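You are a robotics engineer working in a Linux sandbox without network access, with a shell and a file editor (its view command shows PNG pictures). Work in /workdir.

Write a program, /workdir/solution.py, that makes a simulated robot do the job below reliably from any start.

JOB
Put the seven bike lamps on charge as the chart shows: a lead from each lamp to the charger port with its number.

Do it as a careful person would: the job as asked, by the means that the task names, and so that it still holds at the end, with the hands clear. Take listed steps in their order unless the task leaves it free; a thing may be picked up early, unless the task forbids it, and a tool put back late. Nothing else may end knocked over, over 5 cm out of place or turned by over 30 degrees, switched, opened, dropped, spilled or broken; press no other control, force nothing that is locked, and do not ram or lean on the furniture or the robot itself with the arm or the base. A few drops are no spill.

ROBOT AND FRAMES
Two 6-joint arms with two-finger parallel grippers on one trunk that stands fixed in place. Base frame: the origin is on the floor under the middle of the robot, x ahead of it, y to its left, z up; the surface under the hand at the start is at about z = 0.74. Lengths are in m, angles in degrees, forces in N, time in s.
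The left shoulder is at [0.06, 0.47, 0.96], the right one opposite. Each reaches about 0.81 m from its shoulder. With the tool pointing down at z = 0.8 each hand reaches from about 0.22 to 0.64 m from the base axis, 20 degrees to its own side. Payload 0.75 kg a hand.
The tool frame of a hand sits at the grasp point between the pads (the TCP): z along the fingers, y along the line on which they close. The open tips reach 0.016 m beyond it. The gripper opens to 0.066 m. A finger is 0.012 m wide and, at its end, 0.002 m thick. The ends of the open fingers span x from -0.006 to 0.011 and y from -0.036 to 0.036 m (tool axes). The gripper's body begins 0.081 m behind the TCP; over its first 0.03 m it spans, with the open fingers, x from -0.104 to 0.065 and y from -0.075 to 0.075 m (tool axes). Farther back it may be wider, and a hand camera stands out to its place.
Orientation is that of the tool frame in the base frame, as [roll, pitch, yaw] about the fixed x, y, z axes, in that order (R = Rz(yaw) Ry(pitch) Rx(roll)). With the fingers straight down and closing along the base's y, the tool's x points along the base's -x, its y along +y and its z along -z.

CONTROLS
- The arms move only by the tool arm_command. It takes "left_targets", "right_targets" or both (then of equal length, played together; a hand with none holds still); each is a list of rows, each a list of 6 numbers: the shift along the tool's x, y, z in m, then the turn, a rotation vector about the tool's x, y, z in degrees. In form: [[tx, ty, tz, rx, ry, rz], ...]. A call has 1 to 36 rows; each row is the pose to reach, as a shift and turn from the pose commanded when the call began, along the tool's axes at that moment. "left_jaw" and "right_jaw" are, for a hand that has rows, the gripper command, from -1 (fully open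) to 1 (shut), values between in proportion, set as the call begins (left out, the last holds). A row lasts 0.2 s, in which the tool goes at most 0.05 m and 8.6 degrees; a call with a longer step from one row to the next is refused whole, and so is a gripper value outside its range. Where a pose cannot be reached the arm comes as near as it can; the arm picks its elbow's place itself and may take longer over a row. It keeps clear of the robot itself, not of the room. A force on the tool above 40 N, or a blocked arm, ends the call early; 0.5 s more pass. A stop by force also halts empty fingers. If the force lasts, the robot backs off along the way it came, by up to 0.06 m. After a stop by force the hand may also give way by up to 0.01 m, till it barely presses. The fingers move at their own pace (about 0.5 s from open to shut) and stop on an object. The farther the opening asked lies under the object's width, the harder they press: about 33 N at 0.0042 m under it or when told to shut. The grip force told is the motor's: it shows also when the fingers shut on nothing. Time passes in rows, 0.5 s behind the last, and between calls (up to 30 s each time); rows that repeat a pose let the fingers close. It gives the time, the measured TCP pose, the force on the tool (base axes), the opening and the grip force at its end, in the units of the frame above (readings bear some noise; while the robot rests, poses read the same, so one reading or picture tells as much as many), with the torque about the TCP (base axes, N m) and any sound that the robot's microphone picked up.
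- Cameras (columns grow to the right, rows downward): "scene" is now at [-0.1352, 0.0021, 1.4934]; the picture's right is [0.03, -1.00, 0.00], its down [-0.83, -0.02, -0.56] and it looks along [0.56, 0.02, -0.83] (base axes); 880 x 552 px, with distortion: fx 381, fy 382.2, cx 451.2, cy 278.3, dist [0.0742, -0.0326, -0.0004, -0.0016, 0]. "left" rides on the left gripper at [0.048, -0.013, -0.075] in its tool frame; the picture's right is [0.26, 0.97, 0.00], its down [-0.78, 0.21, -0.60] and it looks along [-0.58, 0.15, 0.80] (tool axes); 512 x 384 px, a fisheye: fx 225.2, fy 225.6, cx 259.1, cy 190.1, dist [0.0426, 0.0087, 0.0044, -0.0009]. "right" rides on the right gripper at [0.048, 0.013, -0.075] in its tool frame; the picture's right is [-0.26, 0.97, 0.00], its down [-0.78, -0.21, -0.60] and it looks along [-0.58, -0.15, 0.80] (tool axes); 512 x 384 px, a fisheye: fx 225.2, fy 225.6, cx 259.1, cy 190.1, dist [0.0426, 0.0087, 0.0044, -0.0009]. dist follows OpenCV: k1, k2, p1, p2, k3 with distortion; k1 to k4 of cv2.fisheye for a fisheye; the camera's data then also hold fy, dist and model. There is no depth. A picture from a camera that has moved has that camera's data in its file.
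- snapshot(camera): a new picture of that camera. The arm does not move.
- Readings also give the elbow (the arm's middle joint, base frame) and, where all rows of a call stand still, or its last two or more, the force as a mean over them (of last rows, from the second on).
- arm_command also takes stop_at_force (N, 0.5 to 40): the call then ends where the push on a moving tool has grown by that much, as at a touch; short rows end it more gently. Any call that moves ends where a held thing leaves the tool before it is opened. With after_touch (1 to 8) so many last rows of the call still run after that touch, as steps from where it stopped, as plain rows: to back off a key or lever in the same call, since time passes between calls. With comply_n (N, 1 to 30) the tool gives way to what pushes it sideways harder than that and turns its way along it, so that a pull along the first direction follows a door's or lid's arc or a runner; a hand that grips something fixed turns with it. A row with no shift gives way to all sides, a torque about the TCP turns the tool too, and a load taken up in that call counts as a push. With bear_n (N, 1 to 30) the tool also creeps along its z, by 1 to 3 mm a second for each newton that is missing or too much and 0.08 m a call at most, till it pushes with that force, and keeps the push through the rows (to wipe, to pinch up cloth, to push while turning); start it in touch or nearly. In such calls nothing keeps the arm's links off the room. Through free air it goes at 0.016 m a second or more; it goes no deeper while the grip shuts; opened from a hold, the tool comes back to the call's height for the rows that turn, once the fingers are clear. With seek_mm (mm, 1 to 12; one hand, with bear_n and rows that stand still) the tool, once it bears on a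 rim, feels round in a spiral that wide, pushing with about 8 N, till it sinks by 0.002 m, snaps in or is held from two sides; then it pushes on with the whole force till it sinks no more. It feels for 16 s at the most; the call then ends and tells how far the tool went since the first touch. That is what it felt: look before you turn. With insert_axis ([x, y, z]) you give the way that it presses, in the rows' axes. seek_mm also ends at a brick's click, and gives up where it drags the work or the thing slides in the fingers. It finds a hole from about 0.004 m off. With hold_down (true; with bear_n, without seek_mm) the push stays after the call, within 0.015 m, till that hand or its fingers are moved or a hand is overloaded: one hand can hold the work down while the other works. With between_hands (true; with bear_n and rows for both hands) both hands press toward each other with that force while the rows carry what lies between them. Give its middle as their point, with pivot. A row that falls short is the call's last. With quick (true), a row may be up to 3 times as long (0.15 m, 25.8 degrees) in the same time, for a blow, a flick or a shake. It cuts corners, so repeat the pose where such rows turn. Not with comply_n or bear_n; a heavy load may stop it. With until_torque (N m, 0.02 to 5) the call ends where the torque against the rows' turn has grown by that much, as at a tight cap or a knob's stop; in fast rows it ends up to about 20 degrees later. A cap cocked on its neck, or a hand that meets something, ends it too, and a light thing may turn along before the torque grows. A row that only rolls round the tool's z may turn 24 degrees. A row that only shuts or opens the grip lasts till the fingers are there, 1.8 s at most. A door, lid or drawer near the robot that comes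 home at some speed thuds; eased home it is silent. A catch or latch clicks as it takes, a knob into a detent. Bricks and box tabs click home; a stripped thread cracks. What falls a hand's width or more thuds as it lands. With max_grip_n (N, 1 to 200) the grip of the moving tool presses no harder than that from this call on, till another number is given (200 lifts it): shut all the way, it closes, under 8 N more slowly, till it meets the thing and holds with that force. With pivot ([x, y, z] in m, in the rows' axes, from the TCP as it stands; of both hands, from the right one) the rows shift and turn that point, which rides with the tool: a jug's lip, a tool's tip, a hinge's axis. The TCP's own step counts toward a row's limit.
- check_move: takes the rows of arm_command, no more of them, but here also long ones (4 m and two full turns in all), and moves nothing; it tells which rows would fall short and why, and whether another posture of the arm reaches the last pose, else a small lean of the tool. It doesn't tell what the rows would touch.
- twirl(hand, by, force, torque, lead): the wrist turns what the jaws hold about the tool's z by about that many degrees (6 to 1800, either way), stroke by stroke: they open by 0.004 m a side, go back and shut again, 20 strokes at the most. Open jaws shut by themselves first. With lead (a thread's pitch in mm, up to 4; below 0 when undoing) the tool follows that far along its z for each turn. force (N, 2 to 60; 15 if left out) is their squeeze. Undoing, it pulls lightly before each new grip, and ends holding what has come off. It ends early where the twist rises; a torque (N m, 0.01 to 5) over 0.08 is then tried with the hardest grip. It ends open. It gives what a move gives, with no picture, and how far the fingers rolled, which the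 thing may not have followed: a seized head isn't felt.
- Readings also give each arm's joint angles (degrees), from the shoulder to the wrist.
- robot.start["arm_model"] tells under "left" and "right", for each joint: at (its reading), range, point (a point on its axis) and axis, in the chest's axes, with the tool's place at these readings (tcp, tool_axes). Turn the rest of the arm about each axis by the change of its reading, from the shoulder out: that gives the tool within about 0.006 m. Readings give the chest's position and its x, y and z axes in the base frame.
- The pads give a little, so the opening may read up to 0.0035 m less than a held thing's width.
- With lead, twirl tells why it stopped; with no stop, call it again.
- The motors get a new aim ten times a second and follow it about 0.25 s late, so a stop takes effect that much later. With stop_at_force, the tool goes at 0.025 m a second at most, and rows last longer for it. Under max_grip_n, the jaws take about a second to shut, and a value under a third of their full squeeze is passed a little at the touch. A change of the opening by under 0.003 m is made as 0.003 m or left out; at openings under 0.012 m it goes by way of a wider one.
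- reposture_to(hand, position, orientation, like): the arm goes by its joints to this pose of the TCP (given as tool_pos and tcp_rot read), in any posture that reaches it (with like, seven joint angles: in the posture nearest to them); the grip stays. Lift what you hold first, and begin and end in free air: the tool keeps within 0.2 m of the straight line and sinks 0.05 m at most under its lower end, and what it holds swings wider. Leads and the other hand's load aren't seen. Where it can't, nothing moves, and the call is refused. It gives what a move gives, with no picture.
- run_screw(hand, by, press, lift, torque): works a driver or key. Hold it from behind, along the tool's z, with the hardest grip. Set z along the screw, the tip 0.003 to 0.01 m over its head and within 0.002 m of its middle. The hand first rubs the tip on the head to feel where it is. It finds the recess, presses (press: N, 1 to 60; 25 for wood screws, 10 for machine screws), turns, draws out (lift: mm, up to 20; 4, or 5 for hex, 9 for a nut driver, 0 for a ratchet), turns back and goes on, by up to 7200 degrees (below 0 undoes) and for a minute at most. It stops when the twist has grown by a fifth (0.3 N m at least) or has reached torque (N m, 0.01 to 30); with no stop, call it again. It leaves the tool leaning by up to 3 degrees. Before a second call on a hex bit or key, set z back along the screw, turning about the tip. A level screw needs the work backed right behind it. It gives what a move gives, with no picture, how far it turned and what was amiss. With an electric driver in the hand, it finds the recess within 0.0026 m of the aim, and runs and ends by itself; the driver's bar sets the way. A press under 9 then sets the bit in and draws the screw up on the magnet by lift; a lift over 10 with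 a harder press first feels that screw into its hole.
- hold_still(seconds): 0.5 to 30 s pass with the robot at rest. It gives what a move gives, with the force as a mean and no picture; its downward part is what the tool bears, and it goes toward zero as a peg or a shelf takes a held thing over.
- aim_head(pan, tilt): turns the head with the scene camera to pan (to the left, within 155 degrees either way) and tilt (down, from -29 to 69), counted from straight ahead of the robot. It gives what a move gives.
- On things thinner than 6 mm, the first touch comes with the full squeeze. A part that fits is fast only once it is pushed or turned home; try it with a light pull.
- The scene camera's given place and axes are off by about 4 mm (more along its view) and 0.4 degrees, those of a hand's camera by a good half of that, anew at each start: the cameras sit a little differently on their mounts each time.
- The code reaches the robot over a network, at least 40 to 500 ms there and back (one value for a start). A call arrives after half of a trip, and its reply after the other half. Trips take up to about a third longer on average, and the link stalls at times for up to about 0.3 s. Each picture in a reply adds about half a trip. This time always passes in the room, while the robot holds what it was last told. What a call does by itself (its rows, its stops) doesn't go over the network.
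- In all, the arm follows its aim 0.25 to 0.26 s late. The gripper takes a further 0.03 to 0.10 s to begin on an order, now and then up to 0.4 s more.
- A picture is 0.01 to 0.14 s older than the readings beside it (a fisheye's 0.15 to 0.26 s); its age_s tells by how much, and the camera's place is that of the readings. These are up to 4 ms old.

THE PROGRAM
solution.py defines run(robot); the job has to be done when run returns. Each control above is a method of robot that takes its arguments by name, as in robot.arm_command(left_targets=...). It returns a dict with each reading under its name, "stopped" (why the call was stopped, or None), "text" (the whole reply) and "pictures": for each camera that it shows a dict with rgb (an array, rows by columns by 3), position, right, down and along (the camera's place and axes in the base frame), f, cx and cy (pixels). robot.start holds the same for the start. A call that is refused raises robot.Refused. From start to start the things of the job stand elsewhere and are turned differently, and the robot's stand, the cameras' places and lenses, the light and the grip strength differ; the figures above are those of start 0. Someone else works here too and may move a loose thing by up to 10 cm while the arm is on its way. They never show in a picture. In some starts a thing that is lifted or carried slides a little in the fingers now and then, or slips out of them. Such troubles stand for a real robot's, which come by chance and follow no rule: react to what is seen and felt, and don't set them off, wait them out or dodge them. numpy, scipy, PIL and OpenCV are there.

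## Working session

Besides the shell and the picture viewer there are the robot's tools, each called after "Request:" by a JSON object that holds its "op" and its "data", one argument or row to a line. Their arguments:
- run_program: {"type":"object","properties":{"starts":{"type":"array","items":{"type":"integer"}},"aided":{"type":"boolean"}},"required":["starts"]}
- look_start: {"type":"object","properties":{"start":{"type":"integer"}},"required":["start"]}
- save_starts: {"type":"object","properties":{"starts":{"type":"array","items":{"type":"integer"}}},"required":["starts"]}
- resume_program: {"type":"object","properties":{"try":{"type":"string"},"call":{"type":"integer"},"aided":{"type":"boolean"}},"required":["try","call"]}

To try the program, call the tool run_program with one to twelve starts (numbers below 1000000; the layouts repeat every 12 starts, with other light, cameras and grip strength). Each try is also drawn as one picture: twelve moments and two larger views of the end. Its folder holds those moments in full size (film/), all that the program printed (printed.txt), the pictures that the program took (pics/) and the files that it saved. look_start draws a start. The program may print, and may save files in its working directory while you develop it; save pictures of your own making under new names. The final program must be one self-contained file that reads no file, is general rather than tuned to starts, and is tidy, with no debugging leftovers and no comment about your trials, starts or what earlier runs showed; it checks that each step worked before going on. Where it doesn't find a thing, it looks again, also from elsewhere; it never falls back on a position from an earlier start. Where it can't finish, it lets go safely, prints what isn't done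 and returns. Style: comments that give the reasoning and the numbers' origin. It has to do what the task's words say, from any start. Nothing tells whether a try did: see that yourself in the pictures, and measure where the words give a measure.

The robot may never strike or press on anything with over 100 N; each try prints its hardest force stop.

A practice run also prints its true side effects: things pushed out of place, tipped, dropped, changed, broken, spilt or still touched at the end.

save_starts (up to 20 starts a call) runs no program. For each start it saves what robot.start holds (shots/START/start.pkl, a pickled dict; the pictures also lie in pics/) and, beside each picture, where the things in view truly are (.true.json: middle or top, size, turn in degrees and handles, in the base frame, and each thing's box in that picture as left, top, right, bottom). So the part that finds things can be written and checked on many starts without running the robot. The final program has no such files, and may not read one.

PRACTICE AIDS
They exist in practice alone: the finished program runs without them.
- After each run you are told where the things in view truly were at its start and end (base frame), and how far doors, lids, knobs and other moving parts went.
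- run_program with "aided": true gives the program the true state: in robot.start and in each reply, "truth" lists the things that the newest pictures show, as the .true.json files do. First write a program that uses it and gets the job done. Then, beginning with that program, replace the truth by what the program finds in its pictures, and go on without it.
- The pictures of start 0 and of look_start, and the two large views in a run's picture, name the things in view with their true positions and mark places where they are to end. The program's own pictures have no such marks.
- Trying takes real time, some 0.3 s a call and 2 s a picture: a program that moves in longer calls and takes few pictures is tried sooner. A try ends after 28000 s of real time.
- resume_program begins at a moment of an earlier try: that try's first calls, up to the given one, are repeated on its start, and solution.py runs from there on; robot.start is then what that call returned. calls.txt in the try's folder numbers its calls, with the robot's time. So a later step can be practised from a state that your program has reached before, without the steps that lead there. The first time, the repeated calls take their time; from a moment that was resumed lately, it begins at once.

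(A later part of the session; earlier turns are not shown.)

```bash
cd /workdir && cat src/8_job.py
```

```text
# ---------------------------------------------------------------- the job
class GiveUp(Exception):
    pass

CABLE = 0.37
Grip = collections.namedtuple('Grip', 'toe opening lean backward')

def grip_pose(p, heading, grip):
    """The tool's pose with the fingers' heels level with the underside of a plug whose middle is over `p`."""
    R = attitude(wrap(heading + 180 * grip.backward), grip.lean)
    toe = p + heading_vector(heading) * grip.toe
    return np.r_[(toe - R @ TOE)[:2], p[2] - (R @ HEEL)[2]], R

def tip_of(plug, held):
    return held[0] + held[1] @ plug.kind.tip

def on_table(place):
    return np.array([place[0], place[1], TABLE])

class Job:
    def __init__(self, robot):
        self.robot = robot
        self.hands = left, right = Hand(robot, 'left'), Hand(robot, 'right')
        self.leads, self.ports = [], None
        X, Y = np.meshgrid(np.arange(0.2, 0.6, 2 * MM), np.arange(-0.5, 0.62, 2 * MM), indexing='ij')
        self.floor, self.busy = np.stack([X, Y, np.full_like(X, TABLE + 2 * MM)], -1), np.full(X.shape, 0.08, np.float32)

    # ---- looking
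    def plugs(self):
        return [plug for lead in self.leads for plug in lead]

    def seated(self):
        return [plug for plug in self.plugs() if plug.seated]

    def seat(self, socket):
        """The pose of a plug's middle when it is home."""
        return self.station.world(MARKS[socket] - [BODY / 2 + 0.5 * MM, 0, 0]), self.station.R

    def use(self, hand):
        for other in self.hands:
            if other is not hand:
                other.park()
        return hand

    def look(self, hand, skip=(), least=1):
        return hand.look(self.station, [plug.socket for plug in self.seated()] + list(skip), least)

    def find_station(self):
        for hand in self.hands:
            hand.park()
        for tilt in (None, 48, 62):
            if tilt:
                self.robot.aim_head(pan=0, tilt=tilt)
            self.station, score = find_station(Camera(self.robot.snapshot(camera='scene')['pictures']['scene']))
            log('station', self.station.origin * 1000, self.station.heading, score)  #DEV
            if score > 2.5:
                self.numbers = Numbers(self.station)
                return
        raise GiveUp('the charger and the lamps were not found')

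    def calibrate(self, hand):
        """Learn this arm's errors from close views of the charger's and the lamps' marks."""
        self.use(hand)
        hand.model.see_fingers(Camera(self.robot.start['pictures'][hand.side]), self.robot.start[hand.side + '_finger_gap'])
        views = [(-0.05, 0.11, 0.115, -10, 40), (-0.055, 0.02, 0.085, -10, 42), (-0.03, 0.25, 0.13, 0, 12), (-0.07, 0.07, 0.12, -15, 38)]
        marks = 0
        for number, (x, y, z, heading, lean) in enumerate(views + views):
            hand.move((self.station.world([x, hand.sign * y, z]), attitude(self.station.heading + hand.sign * heading, lean)), gap=OPEN)
            self.numbers.see(self.look(hand, least=2 if marks else 9))
            marks += len(hand.marks)
            log('calibrate', hand.side, len(hand.marks))  #DEV
            if number >= 2 and marks >= 28:
                return
        raise GiveUp(f'the {hand.side} hand could not make out the charger')

    def from_above(self, x, y, height):
        """A picture with the table's point (x, y) in the band that the fingers leave open."""
        def views(hand):
            for lean, aside in itertools.product((0, 6, 12, 18), np.arange(0, 0.3, 0.03)):
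                R = attitude(-15 * hand.sign, lean)
                eye = np.array([x - (height + 0.075) * np.tan(np.radians(6.5 + lean)), y + hand.sign * aside, TABLE + height + 0.075])
                pose = eye - R @ hand.model.mount_p, R
                yield hand.strain(*pose) + lean / 10 + aside / 0.04 + 2.5 * hand.parked, hand, pose
        _, hand, pose = min((view for hand in self.hands for view in views(hand)), key=lambda view: view[0])
        self.use(hand).move(pose, gap=OPEN)
        return self.look(hand)

    def look_down(self, x, y, height=0.19):
        """A picture from above, and the loose plugs in it."""
        camera = self.from_above(x, y, height)
        self.numbers.see(camera)
        near = np.linalg.norm((self.floor - camera.p)[..., :2], axis=-1) < height + 0.075
        self.busy = np.where(near & (camera.sample(self.floor, camera.clear) > 0.99), camera.sample(self.floor, clutter(camera)), self.busy)
        free = copy.copy(camera)
        for plug in self.seated():
            free.clear = free.clear * (1 - cover(camera, plug.kind.solids[:1], *self.seat(plug.socket), 1))
        found = find_plugs(free, self.station)
        log('view', '%.3f %.3f' % (x, y), ' '.join('%s(%.0f,%.0f,%.0f)%.2f' % (k.name[0] + k.name[-1], p[0] * 1e3, p[1] * 1e3, p[2], c) for k, p, c in found if c > 0.6))  #DEV
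        return free, found

    def sweep(self):
        """Viewpoints that between them show all of the table in front of the station."""
        x, y = self.station.origin[:2]
        return [(x - back, y + side * aside, height) for back, height, asides in ((0.15, 0.19, (0.07, 0.21, 0.35)), (0.07, 0.13, (0.05, 0.15, 0.25, 0.35)), (0.24, 0.19, (0.1, 0.3)))
                for side in (1, -1) for aside in asides]

    def survey(self):
        found = []
        for hand, asides in zip(self.hands[::-1], ((-0.29, -0.19, -0.06), (0.33, 0.21, 0.07))):
            self.calibrate(hand)
            for aside in asides:
                found += self.look_down(*self.station.world([-0.085, aside, 0])[:2])[1]
        for view in self.sweep():
            if pair_up(distinct(found))[1]:
                break
            found += self.look_down(*view)[1]
        self.leads = pair_up(distinct(found))[0]
        for height in (0.15, 0.19):
            for lamp in self.numbers.read()[1]:
                self.look_down(*self.station.world(LAMPS[lamp] - [0.06, 0, 0])[:2], height)
        self.ports, doubtful = self.numbers.read()
        log('ports', self.ports + 1, 'leads', [(a.kind.name, a.place[:2] * 1000, b.place[:2] * 1000) for a, b in self.leads])  #DEV
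        if doubtful:
            raise GiveUp("the lamps' numbers could not be read")

    def locate(self, plug):
        """Find a plug afresh, with all those of its kind that it could be taken for."""
        loose = [other for other in self.plugs() if not other.seated]
        wanted = [other for other in loose if other.kind is plug.kind and np.linalg.norm(other.place[:2] - plug.place[:2]) < 0.17]
        x, y = plug.place[:2]
        x = min(x, self.station.origin[0] - 0.06)
        views = [(x, y, 0.19), (x - 0.07, y, 0.19), (x, y + 0.09, 0.14), (x, y - 0.09, 0.14)]
        views += sorted(self.sweep(), key=lambda view: np.hypot(view[0] - x, view[1] - y))
        found, cameras = [], []
        for number, view in enumerate(views):
            camera, more = self.look_down(*view)
            found, cameras = distinct(found + more), cameras + [camera]
            matched = identify(loose, found, cameras)
            credits = {other: matched[other][1] if other in matched else 0 for other in wanted}
            if min(credits.values()) > (0.68 if number < 1 else 0.6) or (number >= 3 and credits[plug] > 0.55):
                break
        for other, (place, credit) in matched.items():
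            if credit > 0.68 or other in wanted:
                if apart(place, other.place) > 0.006: log('   moved', other.kind.name, other.place * [1e3, 1e3, 1], place * [1e3, 1e3, 1])  #DEV
                other.place, other.dragged = place, False
        return plug in matched

    # ---- taking hold
    def blocked(self, p, R, opening):
        """Whether the gripper, coming down to this pose, would meet the station or a plug that is in it."""
        corners = [np.vstack([a, (a[:, None] + a[None]).reshape(-1, 3) / 2]) for a in finger_solids(opening)]
        body = np.array(list(itertools.product((-0.104, 0, 0.065), (-0.075, 0, 0.075), [-0.078])))
        x, y, z = self.station.local(p + np.vstack(corners + [body]) @ R.T).T
        hit = (x > -3 * MM) & (z < 0.072)
        for plug in self.seated():
            hit |= (x > -0.042) & (np.abs(y - MARKS[plug.socket, 1]) < 0.011) & (z < MARKS[plug.socket, 2] + 0.008)
        return hit.any()

    def holding(self, socket, lean):
        """About the tool's pose when it holds a plug home in this socket."""
        p, _ = self.seat(socket)
        return grip_pose(p - 5 * MM * UP, self.station.heading, Grip(7 * MM, 0, lean, False))

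    def hand_for(self, socket):
        return min(self.hands, key=lambda hand: min(hand.strain(*self.holding(socket, lean)) for lean in (14, 20, 26)))

    def lean_for(self, hand, kind, place, socket):
        """The cost and the lean of the best grip that serves both to take a plug from `place` and to put it in."""
        def cost(lean):
            opening = kind.width + 9 * MM
            p, R = grip_pose(on_table(place), place[2], Grip(5 * MM, opening, lean, False))
            total = ((lean - 16) / 9) ** 2 + 0.6 * hand.strain(p, R) + hand.strain(*self.holding(socket, lean))
            return total if np.isinf(total) or not self.blocked(p, R, opening) else np.inf
        return min((cost(lean), lean) for lean in range(12, 29, 2))

    def hover(self, hand, plug, grip):
        """Look at a plug from just over it. Gives the picture, or None if the plug is no longer there."""
        p, R = grip_pose(on_table(plug.place), plug.place[2], grip)
        back = R[:, 0] * [1, 1, 0]
        self.use(hand).move((p + 0.085 * UP + 0.025 * back, R), (p + 0.03 * UP + 0.004 * back, R), gap=plug.kind.width + 14 * MM)
        camera = self.look(hand)
        place, match = max((fit_lying(camera, plug.kind, plug.place, (s * MM, s * MM, 2 * s), 9) for s in (1.5, 3.5)), key=lambda fit: fit[1])
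        log('hover', hand.side, plug.kind.name, grip, 'match %.2f' % match, (place - plug.place) * [1e3, 1e3, 1], 'at', place * [1e3, 1e3, 1], hand.marks)  #DEV
        if match > 0.5:
            plug.place = place
            return camera
        self.rise(hand)

    def clearest(self, camera, plug, grips):
        """Of `grips` (best first) the one whose fingers come down clear of cables, and how much is still in their way."""
        p, R = lying(plug.kind, plug.place)
        others = clutter(camera) * (1 - cover(camera, plug.kind.solids + [plug.kind.nose, drum((-29, 5), (-42, 9))], p, R, 3))
        def in_the_way(grip):
            along = grip.toe + np.arange(-1, 15) * MM * (1 if grip.backward else -1)
            across = np.arange(2 * MM, grip.opening / 2 + 3.5 * MM, MM)
            spots = np.array(list(itertools.product(along, np.r_[across, -across], (2 * MM, 6 * MM)))) - [0, 0, plug.kind.height / 2]
            if self.blocked(*grip_pose(on_table(plug.place), plug.place[2], grip), grip.opening):
                return np.inf
            return camera.sample((p + spots @ R.T)[None], others).sum() / 2
        amounts = np.array([in_the_way(grip) for grip in grips])
        best = np.argmin(np.maximum(amounts, 3) + 0.4 * np.arange(len(grips)))
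        log('   clear', amounts, grips[best])  #DEV
        return grips[best], amounts[best]

    def take(self, hand, plug, grip):
        """Grip a plug. Gives its pose in tool axes, or None, with the hand raised again, if the fingers missed it."""
        kind = plug.kind
        p, R = grip_pose(on_table(plug.place), plug.place[2], grip)
        hand.move((p + 0.014 * UP, R), gap=grip.opening, step=0.01)
        hand.move((p - 3 * MM * UP, R), step=0.005, free=False)
        hand.grip(0.0)
        hand.snapped = False
        at, axes = hand.pose()
        log('take', 'off', R.T @ (at - p) * 1000, 'dz %.1f' % ((at - p)[2] * 1000), 'gap %.1f' % (hand.gap() * 1000))  #DEV
        if not 1.5 * MM < hand.gap() < kind.width + 3.5 * MM:
            self.let_go(hand, grip.opening)
            return None
        height = (at + axes @ HEEL)[2] - TABLE
        middle = lying(kind, plug.place)[0]
        held = axes.T @ (middle - at + UP * (height if height < 2 * MM else 0)) * [1, 0, 1]
        lean = np.degrees(np.arctan2(axes[2, 0], axes[2, 2])) % 360 - 180
        plug.partner.dragged = plug.dragged = True
        return held, attitude(0, lean).T @ turn('z', 180 * grip.backward)

    def route(self, hand, plug, goal, tow_to=None):
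        """The way for a plug just gripped: back from under any cable on its nose, up, and across to behind the pose `goal`."""
        (p, R), (to, R_to) = hand.pose(), goal
        back = -heading_vector(plug.place[2])
        poses = [(p + 0.012 * UP + 0.02 * back, R)]
        if tow_to is not None and not plug.partner.seated and abs(to[1] - plug.partner.place[1]) > CABLE:
            lane = self.station.origin[0] - 0.225
            return poses + [(np.array([lane, p[1], TABLE + 0.07]), R), (np.array([lane, tow_to, TABLE + 0.07]), R_to), (np.array([to[0] - 0.02, to[1], TABLE + 0.08]), R_to)]
        high = TABLE + np.clip(0.06 + 0.4 * np.linalg.norm((to - p)[:2]), 0.09, 0.15)
        return poses + [(np.r_[(p + 0.025 * back)[:2], high], R), (np.array([to[0] - 0.025, to[1], high]), R_to)]

    def carry(self, hand, plug, poses):
        """Gives whether the plug came along all the way. A loose other end trails after it."""
        arrived = hand.move(*poses, step=0.03)
        plug.place = np.r_[hand.pose()[0][:2], plug.place[2]]
        for p, _ in poses if arrived and not plug.partner.seated else ():
            trail = plug.partner.place[:2] - (p[:2] - [0.04, 0])
            if np.linalg.norm(trail) > CABLE + 0.02:
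                plug.partner.place = np.r_[plug.partner.place[:2] - trail * (1 - (CABLE + 0.02) / np.linalg.norm(trail)), np.degrees(np.arctan2(trail[1], trail[0]))]
        return arrived and hand.gap() > 1.5 * MM

    def rise(self, hand):
        p, R = hand.pose()
        hand.move((np.r_[p[:2], max(p[2], TABLE + 0.10)], R))

    def let_go(self, hand, opening):
        hand.grip(opening)
        p, R = hand.pose()
        hand.move((p - 0.03 * R[:, 2], R), (np.r_[(p - 0.03 * R[:, 2])[:2], max(p[2] + 0.03, TABLE + 0.10)], R))

    def free_spot(self, hand, plug, grip, wish):
        """A clear place that `hand` can lay the plug at: near `wish`, or without one where it can best be taken for its socket."""
        busy = self.busy.copy()
        for other in self.plugs():
            if other is not plug and not other.seated:
                busy[np.linalg.norm(self.floor[..., :2] - other.place[:2], axis=-1) < 0.02] = 1
        busy[np.linalg.norm(self.floor[..., :2] - plug.place[:2], axis=-1) < 0.025] *= 0.4
        crowd = cv2.blur(busy, (17, 23)) + cv2.blur(busy, (31, 41))
        anchor, side = plug.partner.place, np.sign(MARKS[plug.socket, 1] - MARKS[plug.partner.socket, 1])
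        keep_side = not plug.partner.seated and side * (plug.place[1] - anchor[1]) > 0
        spots = []
        for i, j in itertools.product(range(50, 131, 6), range(35, 530, 6)):
            x, y = self.floor[i, j, :2]
< truncated lines 268-360 >
...lug.socket] - self.station.local(p + R @ tip_of(plug, held))

    def facing(self, plug, held, offset):
        """The tool's pose with the plug square to the station, its tip at `offset` (station's axes) from the socket."""
        R = self.station.R @ held[1].T
        return self.station.world(MARKS[plug.socket] + offset) - R @ tip_of(plug, held), R

    def offer(self, hand, plug, held, aim):
        """Bring the tip from the standoff to `aim`. Gives the plug's pose in the fingers, or None if it has left them."""
        def creep(back, gain):
            miss = self.miss(hand, plug, held) + aim
            hand.creep(self.station.R @ np.r_[miss[0] - back, gain * miss[1:]])
        hand.move(self.facing(plug, held, aim + [-0.034, 0, 0.004]), self.facing(plug, held, aim + [-0.022, 0, 0]), step=0.01)
        held = self.sight(hand, plug, held)
        if held is None or np.isinf(hand.strain(*self.facing(plug, held, aim))):
            return None
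        hand.move(self.facing(plug, held, aim + [-0.011, 0, 0]), step=0.003)
        creep(4 * MM, 0.8)
        creep(0, 0.6)
        held = self.sight(hand, plug, held)
        if held is not None and np.abs(self.miss(hand, plug, held) + aim).max() > 1.5 * MM:
            creep(0, 0.8)
            log('   again', self.miss(hand, plug, held) * 1000)  #DEV
        return held

    def entered(self, hand, plug, held):
        """On the rim the tip stays out and slides on sideways; in the socket it is held in line."""
        miss = self.miss(hand, plug, held)
        return miss[0] < -1.5 * MM and abs(miss[1]) < 1.5 * MM

    def push_home(self, hand, plug, held):
        inward, tip = self.station.inward, tip_of(plug, held)
        for force in (15, 23):
            t0 = hand.reply['time']  #DEV
            hand.bear(inward, force, rows=8)
            log('  BEAR', force, 'snap' if hand.snapped else 'no', self.miss(hand, plug, held) * 1000, hand.reply[hand.side + '_wrist_force'], '%.1fs' % (hand.reply['time'] - t0))  #DEV
            if hand.snapped or not self.entered(hand, plug, held):
                break
        hand.unload(inward)
        for force in (18, 24):
            if not hand.snapped and self.entered(hand, plug, held):
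                hand.press(tip, force * inward, 3 * MM * inward, rock=True)
                log('  press', force, True, self.miss(hand, plug, held) * 1000, hand.reply[hand.side + '_wrist_force'])  #DEV
        if not hand.reply['stopped']:
            hand.press(tip, 0 * inward, 0.01 * MM * inward)

    def withdraw(self, hand, plug, held):
        """Draw the tip clear of the socket, pulling harder only while it sticks."""
        for force in (1, 5, 9, 14, 20):
            if self.miss(hand, plug, held)[0] > 3 * MM:
                break
            hand.press(tip_of(plug, held), -force * self.station.inward, -8 * MM * self.station.inward)
            log('  pull', force, self.miss(hand, plug, held) * 1000)  #DEV

    def insert(self, hand, plug, held):
        """Carry the held plug to its socket and put it in. Gives whether it sits deep enough to be let go."""
        inward, standoff = self.station.inward, self.facing(plug, held, [-0.045, 0, 0.014])
        here, there = self.span((plug, plug.partner))
        if not self.carry(hand, plug, self.route(hand, plug, standoff, there + 0.31 * np.sign(here - there)) + [standoff]):
            return False
        for aside, up in ((2.3, 0), (1.5, 0.8), (2.3, -0.8)):
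            held = self.offer(hand, plug, held, np.array([-2, hand.sign * aside, up]) * MM)
            if held is None:
                return False
            t0 = hand.reply['time']  #DEV
            if VAR['probe']:
                hand.bear(inward, 6, rows=9)
                log('  PROBE', 'snap' if hand.snapped else 'no', self.miss(hand, plug, held) * 1000, hand.reply[hand.side + '_wrist_force'], '%.1fs' % (hand.reply['time'] - t0))  #DEV
            if not (hand.snapped or self.entered(hand, plug, held)):
                hand.bear(inward, 14, seek_mm=3)
                log('  SEEK', 'snap' if hand.snapped else 'no', self.miss(hand, plug, held) * 1000, '%.1fs' % (hand.reply['time'] - t0))  #DEV
            if hand.snapped or not self.entered(hand, plug, held):
                hand.unload(inward)
            else:
                self.push_home(hand, plug, held)
            if hand.snapped:
                return True
            held = self.sight(hand, plug, held)
            if held is None:
                return False
            if self.entered(hand, plug, held) and -self.miss(hand, plug, held)[0] > plug.kind.tongue - 5 * MM:
                return True
            self.withdraw(hand, plug, held)
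        return False

    def sitting(self, camera, plug):
        """The pose of the plug in its socket and how far it stands out, or None if the picture shows no plug there."""
        def pose(x):
            R = self.station.R @ turn('y', x[3]) @ turn('z', x[4])
            return self.station.world(MARKS[plug.socket] + [0, x[1] * MM, x[2] * MM]) - R[:, 0] * (BODY / 2 + x[0] * MM), R
        x, match = max((fit_plug(camera, plug.kind, pose, [out, 0, 0, -1, 0], [1.8, 1, 0.3, 1.5, 2], 10) for out in (1, 4.5)), key=lambda fit: fit[1])
        log('  sitting', plug.kind.name, plug.socket, 'match %.2f' % match, x)  #DEV
        return (pose(x), x[0] * MM) if match > 0.5 else None

    def empty(self, camera, socket):
        """Whether the picture shows the socket's bare mouth."""
        marks = dark_marks(camera, self.station, 0.006)
        near = np.linalg.norm(marks[:, :2] - camera.project(self.station.world(MARKS[socket])), axis=1) < 4
        return bool((near & (marks[:, 2] > 0.7 * MARK_SIZE[socket, 0])).any())

    def release(self, hand, plug):
        """Let go of a plug that is in its socket and lift the fingers straight off it."""
        hand.grip(plug.kind.width + 7 * MM)
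        p, R = hand.pose()
        hand.move((p + 0.02 * UP - 0.002 * self.station.inward, R), (p + 0.04 * UP, R), step=0.012)
        plug.place = np.r_[self.seat(plug.socket)[0][:2], self.station.heading]
        plug.snapped = hand.snapped

    def finish(self, hand, plug, grip):
        """From just over a plug left in its socket: see that it is home, else grip it afresh, free of any cant, and push."""
        for pushes_left in (3, 2, 1, 0):
            camera = self.look(hand, skip=[plug.socket])
            seen = self.sitting(camera, plug)
            if seen is None or (plug.snapped and seen[1] < 3.5 * MM):
                plug.seated = plug.snapped and (seen is not None or not self.empty(camera, plug.socket))
                break
            middle, axes = seen[0]
            p, R = grip_pose(middle - UP * plug.kind.height / 2, self.station.heading, grip)
            hand.move((p + 0.014 * UP, R), step=0.01)
            hand.move((p, R), step=0.004, free=False)
            hand.grip(0.0)
            hand.snapped = False
            p, R = hand.pose()
            held = R.T @ (middle - p) * [1, 0, 1], R.T @ axes
            log('  regrip gap %.1f' % (hand.gap() * 1000), held[0] * 1000)  #DEV
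            if not pushes_left:
                self.withdraw(hand, plug, held)
                self.back_out(hand, plug, grip)
                return
            self.push_home(hand, plug, held)
            self.release(hand, plug)
        self.rise(hand)

    def revisit(self, plug):
        hand = self.use(self.hand_for(plug.socket))
        lean = min((14, 20, 26), key=lambda lean: hand.strain(*self.holding(plug.socket, lean)))
        p, R = self.holding(plug.socket, lean)
        hand.move((p + 0.09 * UP, R), (p + 0.04 * UP, R), gap=plug.kind.width + 7 * MM)
        self.finish(hand, plug, Grip(7 * MM, plug.kind.width + 7 * MM, lean, False))

    def back_out(self, hand, plug, grip):
        plug.place = np.r_[hand.pose()[0][:2], self.station.heading]
        self.lay_down(hand, plug, grip)

    def find(self, plug):
        if not self.locate(plug):
            raise GiveUp(f'a {plug.kind.name} plug was not found again')

    def span(self, lead):
        return [self.seat(plug.socket)[0][1] for plug in lead]

    def move_to(self, plug, wish):
        for _ in range(3):
            self.find(plug)
            if np.linalg.norm(plug.place[:2] - wish) < 0.012 or self.shift(plug, wish):
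                return

    def make_room(self, lead):
        """Move aside the loose leads that this one would come to lie on, each without crossing its two ends the wrong way."""
        face = self.station.origin[0]
        for other in sorted(self.leads, key=lambda other: -other[0].kind.white - other[0].place[1]):
            waits = other[0].kind.white and not lead[0].kind.white
            span = [y for black in self.leads if not black[0].kind.white for y in self.span(black)] if waits else self.span(lead)
            if other is lead or any(plug.seated for plug in other) or max(covered(plug.place, span, face) for plug in other) < 0.008:
                continue
            y = np.mean([plug.place[1] for plug in other])
            stray = waits and y > min(span) + 0.08
            side = 1 if stray or y > np.mean(span) else -1
            inner, outer = sorted(other, key=lambda plug: side * MARKS[plug.socket, 1])
            stays = not stray and covered(inner.place, span, face) < 0
            edge = inner.place[1] if stays else side * (max(side * end for end in span) + (0.095 if stray else 0.035))
            log('ROOM', other[0].kind.name, 'stray' if stray else '', side, edge, [plug.place * [1e3, 1e3, 1] for plug in other])  #DEV
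            for plug, wish in ((outer, edge + side * 0.045), (inner, edge)):
                if side * (wish - plug.place[1]) > 0.012:
                    self.move_to(plug, np.array([face - 0.115 if stray else min(plug.place[0], face - 0.09), wish]))

    def connect(self, plug):
        kind, hand = plug.kind, self.hand_for(plug.socket)
        for attempt in range(8):
            log('== connect', kind.name, 'socket', plug.socket, 'attempt', attempt, 't', max(h.reply['time'] for h in self.hands), 'real', dev.real())  #DEV
            if dev.real() > LIMIT: raise dev.Stop()  #DEV
            if any(hand.popped for hand in self.hands):
                self.check()
            self.find(plug)
            cost, lean = self.lean_for(hand, kind, plug.place, plug.socket)
            log('lean', cost, lean)  #DEV
            if cost > 12:
                self.shift(plug)
                continue
            toe = 8 * MM - 0.025 * np.tan(np.radians(max(19 - lean, 0)))
            grips = [Grip(toe - back * MM, kind.width + more * MM, lean, False) for back in (0, 3, 6) for more in (14, 9, 5)]
            camera = self.hover(hand, plug, grips[0])
            if camera is None:
                continue
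            grip, in_the_way = self.clearest(camera, plug, grips)
            if in_the_way > 15 and (attempt % 3 < 2 or np.isinf(in_the_way)):
                self.shift(plug)
                continue
            held = self.take(hand, plug, grip)
            if held is None:
                plug.misses += 1
                if plug.misses % 2 == 0:
                    self.shift(plug)
            elif not kind.fits(hand.gap()):
                self.lay_down(hand, plug, grip)
            elif not self.insert(hand, plug, held):
                self.back_out(hand, plug, grip)
            else:
                self.release(hand, plug)
                self.finish(hand, plug, grip)
                if plug.seated:
                    self.robot.snapshot(camera='scene')  #DEV
                    return
        raise GiveUp(f'a {kind.name} plug would not go in')

    def check(self):
        """Look over all the plugs that were put in, and go back to any that does not plainly sit home."""
        log('CHECK')  #DEV
        for hand in self.hands:
            hand.popped = False
        due = sorted(self.seated(), key=lambda plug: plug.place[1])
        doubtful = []
        while due:
            x, y = due[0].place[:2]
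            camera = self.from_above(x - 0.02, y + 0.033, 0.13)
            while due and due[0].place[1] < y + 0.07:
                plug = due.pop(0)
                seen = self.sitting(camera, plug)
                if seen is None or seen[1] > 3.5 * MM:
                    doubtful.append(plug)
        for plug in doubtful:
            log('DOUBTFUL', plug.kind.name, plug.socket)  #DEV
            plug.seated, plug.dragged = False, True
            self.revisit(plug)

    def next_lead(self, tried):
        """Share the lamps out among the leads not yet begun, and give the lead to take now: black ones first."""
        begun = [lead for lead in self.leads if any(plug.seated for plug in lead)]
        queue = list(begun)
        for white, lamps in ((False, range(4)), (True, range(4, 7))):
            spans = {lamp: (self.seat(self.ports[lamp])[0][1], self.seat(7 + lamp)[0][1]) for lamp in lamps if all(end.socket != 7 + lamp for _, end in begun)}
            for lead, lamp in plan([lead for lead in self.leads if lead not in begun and lead[0].kind.white == white], spans, self.station.origin[0]):
                lead[0].socket, lead[1].socket = self.ports[lamp], 7 + lamp
                queue.append(lead)
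        log('plan', [(lead[0].kind.name[0], round(float(lead[0].place[1]), 2), int(lead[0].socket) + 1) for lead in queue[len(begun):]])  #DEV
        return next((lead for lead in queue if lead not in tried and not all(plug.seated for plug in lead)), None)

    def in_order(self, lead):
        """The loose ends of a lead in the order to put them in."""
        def cost(plug):
            aside = self.seat(plug.socket)[0][1] - plug.partner.place[1]
            crosses = aside * (MARKS[plug.socket, 1] - MARKS[plug.partner.socket, 1]) < 0
            return max(0.09 - abs(aside), 0) / 0.03 + max(abs(aside) - 0.26, 0) / 0.05 + 20 * (crosses and plug.kind.white) + 0.3 * (plug is lead[1])
        return sorted((plug for plug in lead if not plug.seated), key=cost)

    def work(self):
        self.find_station()
        self.survey()
        for _ in range(3):
            tried = []
            for lead in iter(lambda: self.next_lead(tried), None):
                tried.append(lead)
                try:
                    self.make_room(lead)
                    for plug in self.in_order(lead):
                        self.connect(plug)
                except GiveUp as reason:
                    print('Put off:', reason)
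                    log('PUT OFF', reason)  #DEV
            self.check()
            if len(self.seated()) == 14:
                return

def run(robot):
    robot = dev.begin(robot)  #DEV
    job = Job(robot)
    try:
        job.work()
    except GiveUp as reason:
        print('Not done:', reason)
    except dev.Stop: print('time cap')  #DEV
    print('seated', len(job.seated()), VAR, 'real', dev.real())  #DEV
    for hand in job.hands:
        hand.park()
    robot.snapshot(camera='scene')  #DEV
```

```bash
cd /workdir && sed -n 265,365p src/8_job.py
```

```text
        spots = []
        for i, j in itertools.product(range(50, 131, 6), range(35, 530, 6)):
            x, y = self.floor[i, j, :2]
            step = np.hypot(x - plug.place[0], y - plug.place[1])
            cost = 25 * crowd[i, j] + 100 * max(x - self.station.origin[0] + 0.08, 0) + 100 * keep_side * max(0.04 - side * (y - anchor[1]), 0) \
                + 60 * plug.partner.seated * max(np.hypot(x - anchor[0], y - anchor[1]) - 0.28, 0) \
                + (8 * step + 100 * max(0.03 - step, 0) if wish is None else np.hypot(25 * (x - wish[0]), 90 * (y - wish[1])))
            spots += [(cost + abs(swing) / 12, np.array([x, y, self.station.heading + swing])) for swing in (0, 35, -35, 70, -70)]
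        best, taker = (np.inf, plug.place), self.hand_for(plug.socket)
        for cost, place in sorted(spots, key=lambda spot: spot[0]):
            if cost >= best[0]:
                break
            cost += 0.5 * hand.strain(*grip_pose(on_table(place), place[2], grip))
            for swing in (0, 30, -30) if wish is None else ():
                if cost < best[0]:
                    cost += 0.6 * min(self.lean_for(taker, plug.kind, place + [0.01, 0, swing], plug.socket)[0], 25)
            if cost < best[0]:
                best = cost, place
        log('spot', '%.1f' % best[0], best[1] * [1e3, 1e3, 1], wish)  #DEV
        return best[1]

    def tipping(self, hand, plug, grip):
        """The roll with which to let go of a flat plug that was gripped on its edge or across its corners, so that it falls flat."""
        kind, gap = plug.kind, hand.gap()
        if kind is ROUND or grip.toe < -BODY / 2 or gap < kind.height - 2 * MM or kind.fits(gap):
            return 0
        if abs(gap - plug.odd_gap) < 1.2 * MM:
            plug.roll = -plug.roll
        plug.odd_gap = gap
        log('   tip', plug.roll)  #DEV
        return plug.roll

    def lay_down(self, hand, plug, grip, wish=None):
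        """Set the held plug down at a free spot, or, if it snags on the way there, under the hand."""
        if hand.gap() > 1.5 * MM:
            roll, place = self.tipping(hand, plug, grip), self.free_spot(hand, plug, grip, wish)
            p, R = grip_pose(on_table(place), place[2], grip)
            if self.carry(hand, plug, self.route(hand, plug, (p, R), p[1] if wish is None else None) + [(p + 0.02 * UP, R)]):
                plug.place = place
            else:
                at, R = hand.pose()
                p, roll = np.array([min(at[0], self.station.origin[0] - 0.07), at[1], p[2]]), 0
            if hand.gap() > 1.5 * MM:
                tipped = from_rotvec(roll * heading_vector(place[2]))
                middle = np.r_[p[:2], TABLE + plug.kind.height / 2]
                hand.move((middle + tipped @ (p - middle) + (9 if roll else 1) * MM * UP, tipped @ R), step=0.006, free=False)
        self.let_go(hand, min(max(hand.gap(), plug.kind.height) + 8 * MM, OPEN))
        plug.dragged = True
        self.robot.snapshot(camera='scene')  #DEV

    def shift(self, plug, wish=None):
        """Move a plug that is out of its hand's reach, hemmed in or under a cable to a better place. Gives whether it was gripped."""
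        log('-- shift', plug.kind.name, wish)  #DEV
        kind, options = plug.kind, []
        for hand, lean, backward in itertools.product(self.hands, (10, 18, 26, 34), (False, True)):
            for toe in (5 * MM, -14 * MM, -35 * MM):
                grip = Grip(toe - 10 * MM * backward, kind.width + 9 * MM, lean, backward)
                p, R = grip_pose(on_table(plug.place), plug.place[2], grip)
                if not self.blocked(p, R, grip.opening):
                    there = 0 if wish is None else min(hand.strain(*grip_pose(on_table(wish), self.station.heading, grip)), 10)
                    options.append((hand.strain(p, R) + there + ((lean - 22) / 12) ** 2 + 6 * backward + (5 * MM - toe) / (8 * MM), hand, grip))
        cost, hand, grip = min(options, key=lambda option: option[0], default=(np.inf, None, None))
        if np.isinf(cost):
            raise GiveUp(f'a {kind.name} plug lies out of reach')
        camera = self.hover(hand, plug, grip)
        if camera is None:
            return False
        toes = [5, 11, -1, 16, -14, -24, -35]
        toes = toes[plug.misses % 7:] + toes[:plug.misses % 7]
        grips = [grip._replace(toe=(toe - 10 * grip.backward) * MM, opening=kind.width + more * MM) for toe in toes for more in (14, 9, 5)]
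        grip = self.clearest(camera, plug, grips)[0]
        if self.take(hand, plug, grip) is None:
            plug.misses += 1
            return False
        self.lay_down(hand, plug, grip, wish)
        return True

    # ---- plugging in
    def sight(self, hand, plug, held):
        """Where the plug sits in the fingers now, or None if it has left them. Black on black shows nothing new."""
        if hand.gap() < plug.kind.width - 4 * MM:
            return None
        camera = self.look(hand, skip=[plug.socket] if self.miss(hand, plug, held)[0] < 0.016 else []).placed(*hand.model.mount())
        fit = fit_held(camera, plug.kind, held, [1.2, 0.3, 0.5, 2.5, 0.7])
        for spread in ([3, 0.3, 1.5, 7, 1], [6, 0.3, 3, 15, 1]):
            if fit[1] < 0.68:
                wider = fit_held(camera, plug.kind, held, spread)
                fit = wider if wider[1] > max(fit[1] + 0.04, 0.56) else fit
        held = fit[0] if fit[1] > 0.5 else held
        log('  see', self.miss(hand, plug, held) * 1000, hand.marks, 't', hand.reply['time'])  #DEV
        return held

    def miss(self, hand, plug, held):
        """From the plug's tip to the socket's mouth, in the station's axes."""
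        p, R = hand.pose()
        return MARKS[plug.socket] - self.station.local(p + R @ tip_of(plug, held))

    def facing(self, plug, held, offset):
        """The tool's pose with the plug square to the station, its tip at `offset` (station's axes) from the socket."""
        R = self.station.R @ held[1].T
        return self.station.world(MARKS[plug.socket] + offset) - R @ tip_of(plug, held), R
```

```bash
cd /workdir && cat src/6_hand.py src/7_track.py src/1_geometry.py
```

```text
# ---------------------------------------------------------------- one arm
HEEL, TOE = np.array([8.1, 0, 16.3]) * MM, np.array([-1.8, 0, 16.0]) * MM
OPEN = 0.066

class Hand:
    GIVE = np.array([0.75, 0.19, 0.11, 0.9, 0.5, 4.0])

    def __init__(self, robot, side):
        self.robot, self.side, self.sign = robot, side, 1 if side == 'left' else -1
        self.model = ArmModel(side, robot.start)
        self.reply = robot.start
        self.aim = read_pose(robot.start, side)
        self.sag = np.array([0, -0.3, 0, 0, 0, 0.0])
        self.drag = np.array([0.13, 0.7, 0.4, 0.25, 0.3, 0.25])
        self.parked = self.snapped = self.popped = False

    def joints(self):
        return inverse(self.side, *read_pose(self.reply, self.side))

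    def pose(self):
        return self.model.tool(self.joints())

    def gap(self):
        return self.reply[self.side + '_finger_gap']

    def strain(self, p, R):
        """0 for an easy pose, growing toward a stretched arm or a straight wrist; infinite out of reach."""
        q = self.model.joints_for(p, R)
        elbow, heading = q[2] - CRANK, np.degrees(np.arctan2(-R[0, 1], R[1, 1]))
        if not (20 < elbow < 150 and q[1] < 76 and 14 < q[4] < 100 and abs(q[3]) < 100 and abs(q[5]) < 168 and abs(q[0] - heading - q[5]) < 120):
            return np.inf
        return (max(50 - elbow, 0) / 14) ** 2 + (max(30 - q[4], 0) / 8) ** 2

    def send(self, aims, gap=None, **options):
        """Command poses as the motors read them; overlong steps and calls are split."""
        if gap is not None:
            options[self.side + '_jaw'] = float(1 - 2 * gap / OPEN)
        aims, before = list(between([self.aim] + list(aims), 0.048, 8.2)), self.joints()
        for first in range(0, len(aims), 36):
            p0, R0 = self.aim
            rows = [np.r_[R0.T @ (p - p0), to_rotvec(R0.T @ R)].tolist() for p, R in aims[first:first + 36]]
            self.reply = self.robot.arm_command(**{self.side + '_targets': rows}, **options)
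            self.aim = aims[first + len(rows) - 1]
            for sound in re.findall('snap|pop', str(self.reply.get('heard'))):
                self.popped |= sound == 'pop' and not self.snapped
                self.snapped = sound == 'snap'
            if 'heard' in self.reply: log('   HEARD', self.reply['heard'])  #DEV
            if self.reply['stopped']:
                log('   STOP', self.side, self.reply['stopped'][:110])  #DEV
                self.aim = read_pose(self.reply, self.side)
                break
        self.parked = False
        self.model.moved(0.98 * np.exp(-np.abs(self.joints() - before).max() / 25))
        return self.reply

    def move(self, *poses, step=0.035, free=True, **options):
        """Go through true poses, aiming past each by what the joints' friction and sag will hold back."""
        q = self.joints()
        lag, way, aims = inverse(self.side, *self.aim) - q, np.zeros(6), []
        for p, R in between([self.pose(), *poses], step, 6.5):
            goal = self.model.joints_for(p, R)
            moves = np.abs(goal - q) > 0.03
            way = np.where(moves, np.sign(goal - q), way)
            lag = np.where(moves, self.sag + way * self.drag, lag)
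            q = np.where(moves, goal, q)
            aims.append(forward(self.side, q + lag))
        self.send(aims + aims[-1:], **options)
        if free and not self.reply['stopped']:
            miss = np.clip(q - self.joints(), -0.6, 0.6) * (way != 0)
            self.sag += 0.4 * miss
            self.drag = np.maximum(self.drag + 0.15 * miss * way, 0.05)
        return not self.reply['stopped']

    def creep(self, shift):
        """A slow, straight step that keeps the joints' lag as it is."""
        p, R = self.aim
        self.send(between([(p, R), (p + shift, R)], 1.2 * MM, 1))

    def grip(self, gap):
        self.send([self.aim] * 3, gap=gap)

    def bear(self, inward, force, rows=3, **options):
        """Let the robot push along `inward` by itself. That moves its aim on by an unknown way, so unload() must follow."""
        self.send([self.aim] * rows, bear_n=force, insert_axis=(self.pose()[1].T @ inward).tolist(), **options)

    def unload(self, inward):
        """End a push. Any stop sets the aim to the measured pose, and a small step on against the contact brings one."""
        if not self.reply['stopped']:
            p, R = self.aim
            self.send([(p + k * 3 * MM * inward, R) for k in (1, 2, 3)], stop_at_force=0.5)
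            if not self.reply['stopped']:
                log('   NO RESYNC')  #DEV
                self.aim = self.aim[0] + 0.013 * inward, R

    def press(self, point, force, travel, rock=False):
        """Push `point` (tool axes) with `force` (N, base axes) over `travel`, by aiming past it by each joint's give."""
        q = self.joints()
        def at(q):
            p, R = self.model.tool(q)
            return p + R @ point
        levers = np.stack([(at(q + d) - at(q)) / np.radians(0.01) for d in np.eye(6) * 0.01])
        p, R = forward(self.side, q)
        go = inverse(self.side, p + travel, R) - q
        way = np.sign(go) * (np.abs(go) > 0.02 * np.abs(go).max())
        start, goal = inverse(self.side, *self.aim), q + go + self.sag + way * self.drag + self.GIVE * (levers @ force)
        rows = [start + (goal - start) * k / 4 for k in range(1, 5)]
        for joint in np.eye(6)[[1, 2] if rock else []]:
            more = joint * way * self.GIVE * 2.5
            rows += [goal + more] * 2 + [goal - more - 2 * joint * way * self.drag] * 2 + [goal]
        self.send([forward(self.side, row) for row in rows + [goal]])

    def park(self):
        if not self.parked:
            p, R = self.pose()
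            self.move((np.r_[p[:2], max(p[2], TABLE + 0.12)], R), (np.array([0.32, self.sign * 0.38, TABLE + 0.19]), attitude(0, 0)), step=0.045)
            self.parked = True

    def look(self, station, skip=(), least=1):
        """A picture, placed by the arm's model after that has learnt from the station's marks in it."""
        raw = Camera(self.robot.snapshot(camera=self.side)['pictures'][self.side])
        q = self.model.joints_of(raw)
        raw.clear = open_view(raw.placed(*self.model.mount()), self.gap())
        self.marks = self.model.register(raw, q, station, skip, least)
        return self.model.camera(raw, q)

# ---------------------------------------------------------------- which plug is which
class Plug:
    def __init__(self, kind, place):
        self.kind, self.place = kind, place
        self.partner = self.socket = None
        self.dragged = self.snapped = self.seated = False
        self.misses = 0
        self.roll, self.odd_gap = 40, 0

def apart(a, b):
    """How far a plug has moved between two places; a turn counts by what it moves its ends."""
    return np.linalg.norm(a[:2] - b[:2]) + 0.02 * np.radians(abs(wrap(a[2] - b[2])))

def doubt(credit):
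    return 25 * max(0.78 - credit, 0)

def pair_up(found):
    """The leads as they were laid out, each with its two plugs side by side: [(wide, lamp end)], and whether all are sure."""
    leads, sure = [], True
    for wide, end, count in ((BLACK_WIDE, ROUND, 4), (WHITE_WIDE, SMALL, 3)):
        wides, ends = (sorted((one for one in found if one[0] is kind), key=lambda one: -one[2])[:count + 2] for kind in (wide, end))
        cost = np.array([[apart(a[1], b[1]) / 0.015 + doubt(a[2]) + doubt(b[2]) for b in ends] for a in wides]).reshape(len(wides), len(ends))
        pairs = sorted(zip(*linear_sum_assignment(cost.clip(max=25))), key=lambda pair: cost[pair])[:count]
        sure &= len(pairs) == count and all(cost[pair] < 7 for pair in pairs)
        for i, j in pairs:
            a, b = Plug(*wides[i][:2]), Plug(*ends[j][:2])
            a.partner, b.partner = b, a
            leads.append((a, b))
    return leads, sure

def in_view(camera, plug):
    p, R = lying(plug.kind, plug.place)
    ends = p + np.outer([-0.03, 0, 0.025], R[:, 0])
    return np.linalg.norm((p - camera.p)[:2]) < 0.8 * (camera.p[2] - TABLE) and camera.sample(ends[None], camera.clear).min() > 0.5

def identify(plugs, found, cameras):
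    """The likeliest match of the plugs on the table to those seen: {plug: (place, credit)}."""
    matched = {}
    for kind in KINDS:
        mine, seen = [plug for plug in plugs if plug.kind is kind], [one for one in found if one[0] is kind]
        cost = np.full((len(mine), len(seen) + len(mine)), 1e3)
        for i, plug in enumerate(mine):
            for j, (_, place, credit) in enumerate(seen):
                d = apart(plug.place, place)
                moved = 1 + 1.2 * np.log1p(d / 0.01) + d / 0.1 if plug.dragged else 2 * np.log1p(d / 0.004) + d / 0.05
                cost[i, j] = moved + doubt(credit) - np.clip(50 * (credit - 0.62), 0, 10)
            cost[i, len(seen) + i] = 9 if any(in_view(camera, plug) for camera in cameras) else 1.5
        matched.update({mine[i]: seen[j][1:] for i, j in zip(*linear_sum_assignment(cost)) if j < len(seen)})
    return matched

def covered(place, span, face):
    """How far (above 0) a loose plug lies within the loop of a lead that is plugged in at the two y of `span`."""
    inside = min(place[1] - min(span), max(span) - place[1])
    return inside + 0.025 - 0.4 * max(face - 0.06 - place[0], 0)

def plan(leads, spans, face):
    """Leads of one colour in the order to take them, each with its lamp; `spans` holds each lamp's (y of port, y of lamp)."""
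    def cost(lead, lamp, others, later):
        span, places = spans[lamp], [plug.place for other in others for plug in other]
        depths = np.array([covered(place, span, face) for place in places])
        cramped = np.array([1 + (abs(place[1]) < abs(np.mean(span))) for place in places])
        barred = sum(min(span) < y < max(span) for other in later for y in spans[other])
        ways = np.abs([plug.place[1] - y for plug, y in zip(lead, span)]).clip(max=0.3)
        return (cramped * np.clip(depths / 0.02, 0, 1)) @ (1 + depths / 0.1) + 0.2 * barred + 10 * ways @ ways + 1.5 * len(others) * (ways.max() == 0.3)

    @functools.cache
    def best(leads, lamps):
        ways = [(cost(lead, lamp, leads - {lead}, lamps - {lamp}), (lead, lamp), best(leads - {lead}, lamps - {lamp})) for lead in leads for lamp in lamps]
        return min(((now + later, [step] + steps) for now, step, (later, steps) in ways), key=lambda way: way[0], default=(0, []))
    return best(frozenset(leads), frozenset(spans))[1]
import collections
import copy
import functools
import itertools
import re
import types
import numpy as np
import cv2
from scipy.optimize import least_squares, linear_sum_assignment
from scipy.spatial.transform import Rotation

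#DEVLIB
N = dev.start_number(); LIMIT = 7200  #DEV
VAR = dict(probe=N % 2 == 0)  #DEV
MM = 1e-3
TABLE = 0.74

# ---------------------------------------------------------------- geometry
def turn(axis, degrees):
    c, s = np.cos(np.radians(degrees)), np.sin(np.radians(degrees))
    return np.array({'x': [[1, 0, 0], [0, c, -s], [0, s, c]],
                     'y': [[c, 0, s], [0, 1, 0], [-s, 0, c]],
                     'z': [[c, -s, 0], [s, c, 0], [0, 0, 1]]}[axis])

def from_rotvec(degrees):
    return cv2.Rodrigues(np.radians(np.asarray(degrees, float)))[0]

def to_rotvec(R):
    return Rotation.from_matrix(R).as_rotvec(degrees=True)

def attitude(heading, lean):
    return turn('z', heading) @ turn('y', -lean) @ np.diag([-1.0, 1.0, -1.0])

def between(poses, step, degrees):
    """Poses along the straight legs through `poses` (the first left out), no farther apart than given."""
    for (pa, Ra), (pb, Rb) in zip(poses, poses[1:]):
        swing = to_rotvec(Ra.T @ Rb)
        n = int(max(1, np.ceil(np.linalg.norm(pb - pa) / step), np.ceil(np.linalg.norm(swing) / degrees)))
        for i in range(1, n + 1):
            yield pa + (pb - pa) * i / n, Ra @ from_rotvec(swing * i / n)

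def heading_vector(heading):
    return turn('z', heading)[:, 0]

def wrap(degrees):
    return (degrees + 180.0) % 360.0 - 180.0

UP = np.array([0.0, 0.0, 1.0])
SHOULDER = {'left': np.array([0.06, 0.47, 0.96]), 'right': np.array([0.06, -0.47, 0.96])}
UPPER_ARM, CRANK, FOREARM, WRIST = 0.306, 11.31, 0.300, 0.200

def forward(side, q):
    base = turn('z', q[0])
    elbow = SHOULDER[side] + base @ turn('y', q[1] + CRANK)[:, 2] * UPPER_ARM
    fore = base @ turn('y', q[1] + q[2])
    R = fore @ turn('z', q[3]) @ turn('y', q[4]) @ turn('z', q[5])
    return elbow + fore[:, 2] * FOREARM + R[:, 2] * WRIST, R

def inverse(side, p, R):
    w = p - R[:, 2] * WRIST - SHOULDER[side]
    azimuth = np.degrees(np.arctan2(w[1], w[0]))
    e = np.arccos(np.clip((w @ w - UPPER_ARM ** 2 - FOREARM ** 2) / (2 * UPPER_ARM * FOREARM), -1, 1))
    s = np.arctan2(np.hypot(w[0], w[1]), w[2]) - np.arctan2(FOREARM * np.sin(e), UPPER_ARM + FOREARM * np.cos(e))
    e, s = np.degrees(e), np.degrees(s)
    M = (turn('z', azimuth) @ turn('y', s + e)).T @ R
    wrist = np.degrees([np.arctan2(M[1, 2], M[0, 2]), np.arccos(np.clip(M[2, 2], -1, 1)), np.arctan2(M[2, 1], -M[2, 0])])
    return np.r_[azimuth, s - CRANK, e + CRANK, wrist]

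class Camera:
    def __init__(self, picture):
        self.rgb = picture['rgb']
        self.grey = self.rgb.astype(np.float32).mean(2)
        self.shade = {False: cv2.GaussianBlur(self.grey, (0, 0), 0.6), True: -cv2.GaussianBlur(self.rgb.min(2).astype(np.float32), (0, 0), 0.6)}
        self.brightest = np.percentile(-self.shade[True], 99.9)
        self.clear = np.ones_like(self.grey)
        self.p = np.array(picture['position'], float)
        u, _, vt = np.linalg.svd(np.array([picture['right'], picture['down'], picture['along']], float).T)
        self.R = u @ vt
        self.f = np.array([picture['f'], picture['fy']])
        self.c = np.array([picture['cx'], picture['cy']])
        self.k = np.array(picture['dist'], float)
        self.fisheye = picture['model'] == 'fisheye'

    def placed(self, p, R):
        other = copy.copy(self)
        other.p, other.R = p, R
        return other

    def _lens(self, X):
        k = self.k
        if self.fisheye:
            r = np.hypot(X[..., 0], X[..., 1]) + 1e-12
            t = np.arctan2(r, X[..., 2])
            t2 = t * t
            gain = t * (1 + t2 * (k[0] + t2 * (k[1] + t2 * (k[2] + t2 * k[3])))) / r
            return X[..., :2] * gain[..., None] * self.f + self.c
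        x, y = X[..., 0] / X[..., 2], X[..., 1] / X[..., 2]
        r2 = np.minimum(x * x + y * y, 2.2)
        gain = 1 + r2 * (k[0] + r2 * (k[1] + r2 * k[4]))
        return np.stack([x * gain + 2 * k[2] * x * y + k[3] * (r2 + 2 * x * x),
                         y * gain + k[2] * (r2 + 2 * y * y) + 2 * k[3] * x * y], -1) * self.f + self.c

    def project(self, P):
        return self._lens((np.asarray(P, float) - self.p) @ self.R)

    def rays(self, uv):
        uv = np.asarray(uv, float)
        m, k = (uv - self.c) / self.f, self.k
        if self.fisheye:
            d = np.linalg.norm(m, axis=-1) + 1e-12
            t = d
            for _ in range(10):
                t2 = t * t
                t = d / (1 + t2 * (k[0] + t2 * (k[1] + t2 * (k[2] + t2 * k[3]))))
            v = np.concatenate([m * (np.sin(t) / d)[..., None], np.cos(t)[..., None]], -1)
        else:
            v = np.concatenate([m, np.ones_like(m[..., :1])], -1)
            for _ in range(10):
                v[..., :2] += (uv - self._lens(v)) / self.f
        return v @ self.R.T

    def on_plane(self, uv, point, normal):
        v = self.rays(uv)
        return self.p + v * (((point - self.p) @ normal) / (v @ normal))[..., None]

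    def sample(self, P, image=None, outside=0):
        uv = self.project(P).astype(np.float32)
        return cv2.remap(self.grey if image is None else image, uv[..., 0], uv[..., 1], cv2.INTER_LINEAR, borderValue=outside)
```

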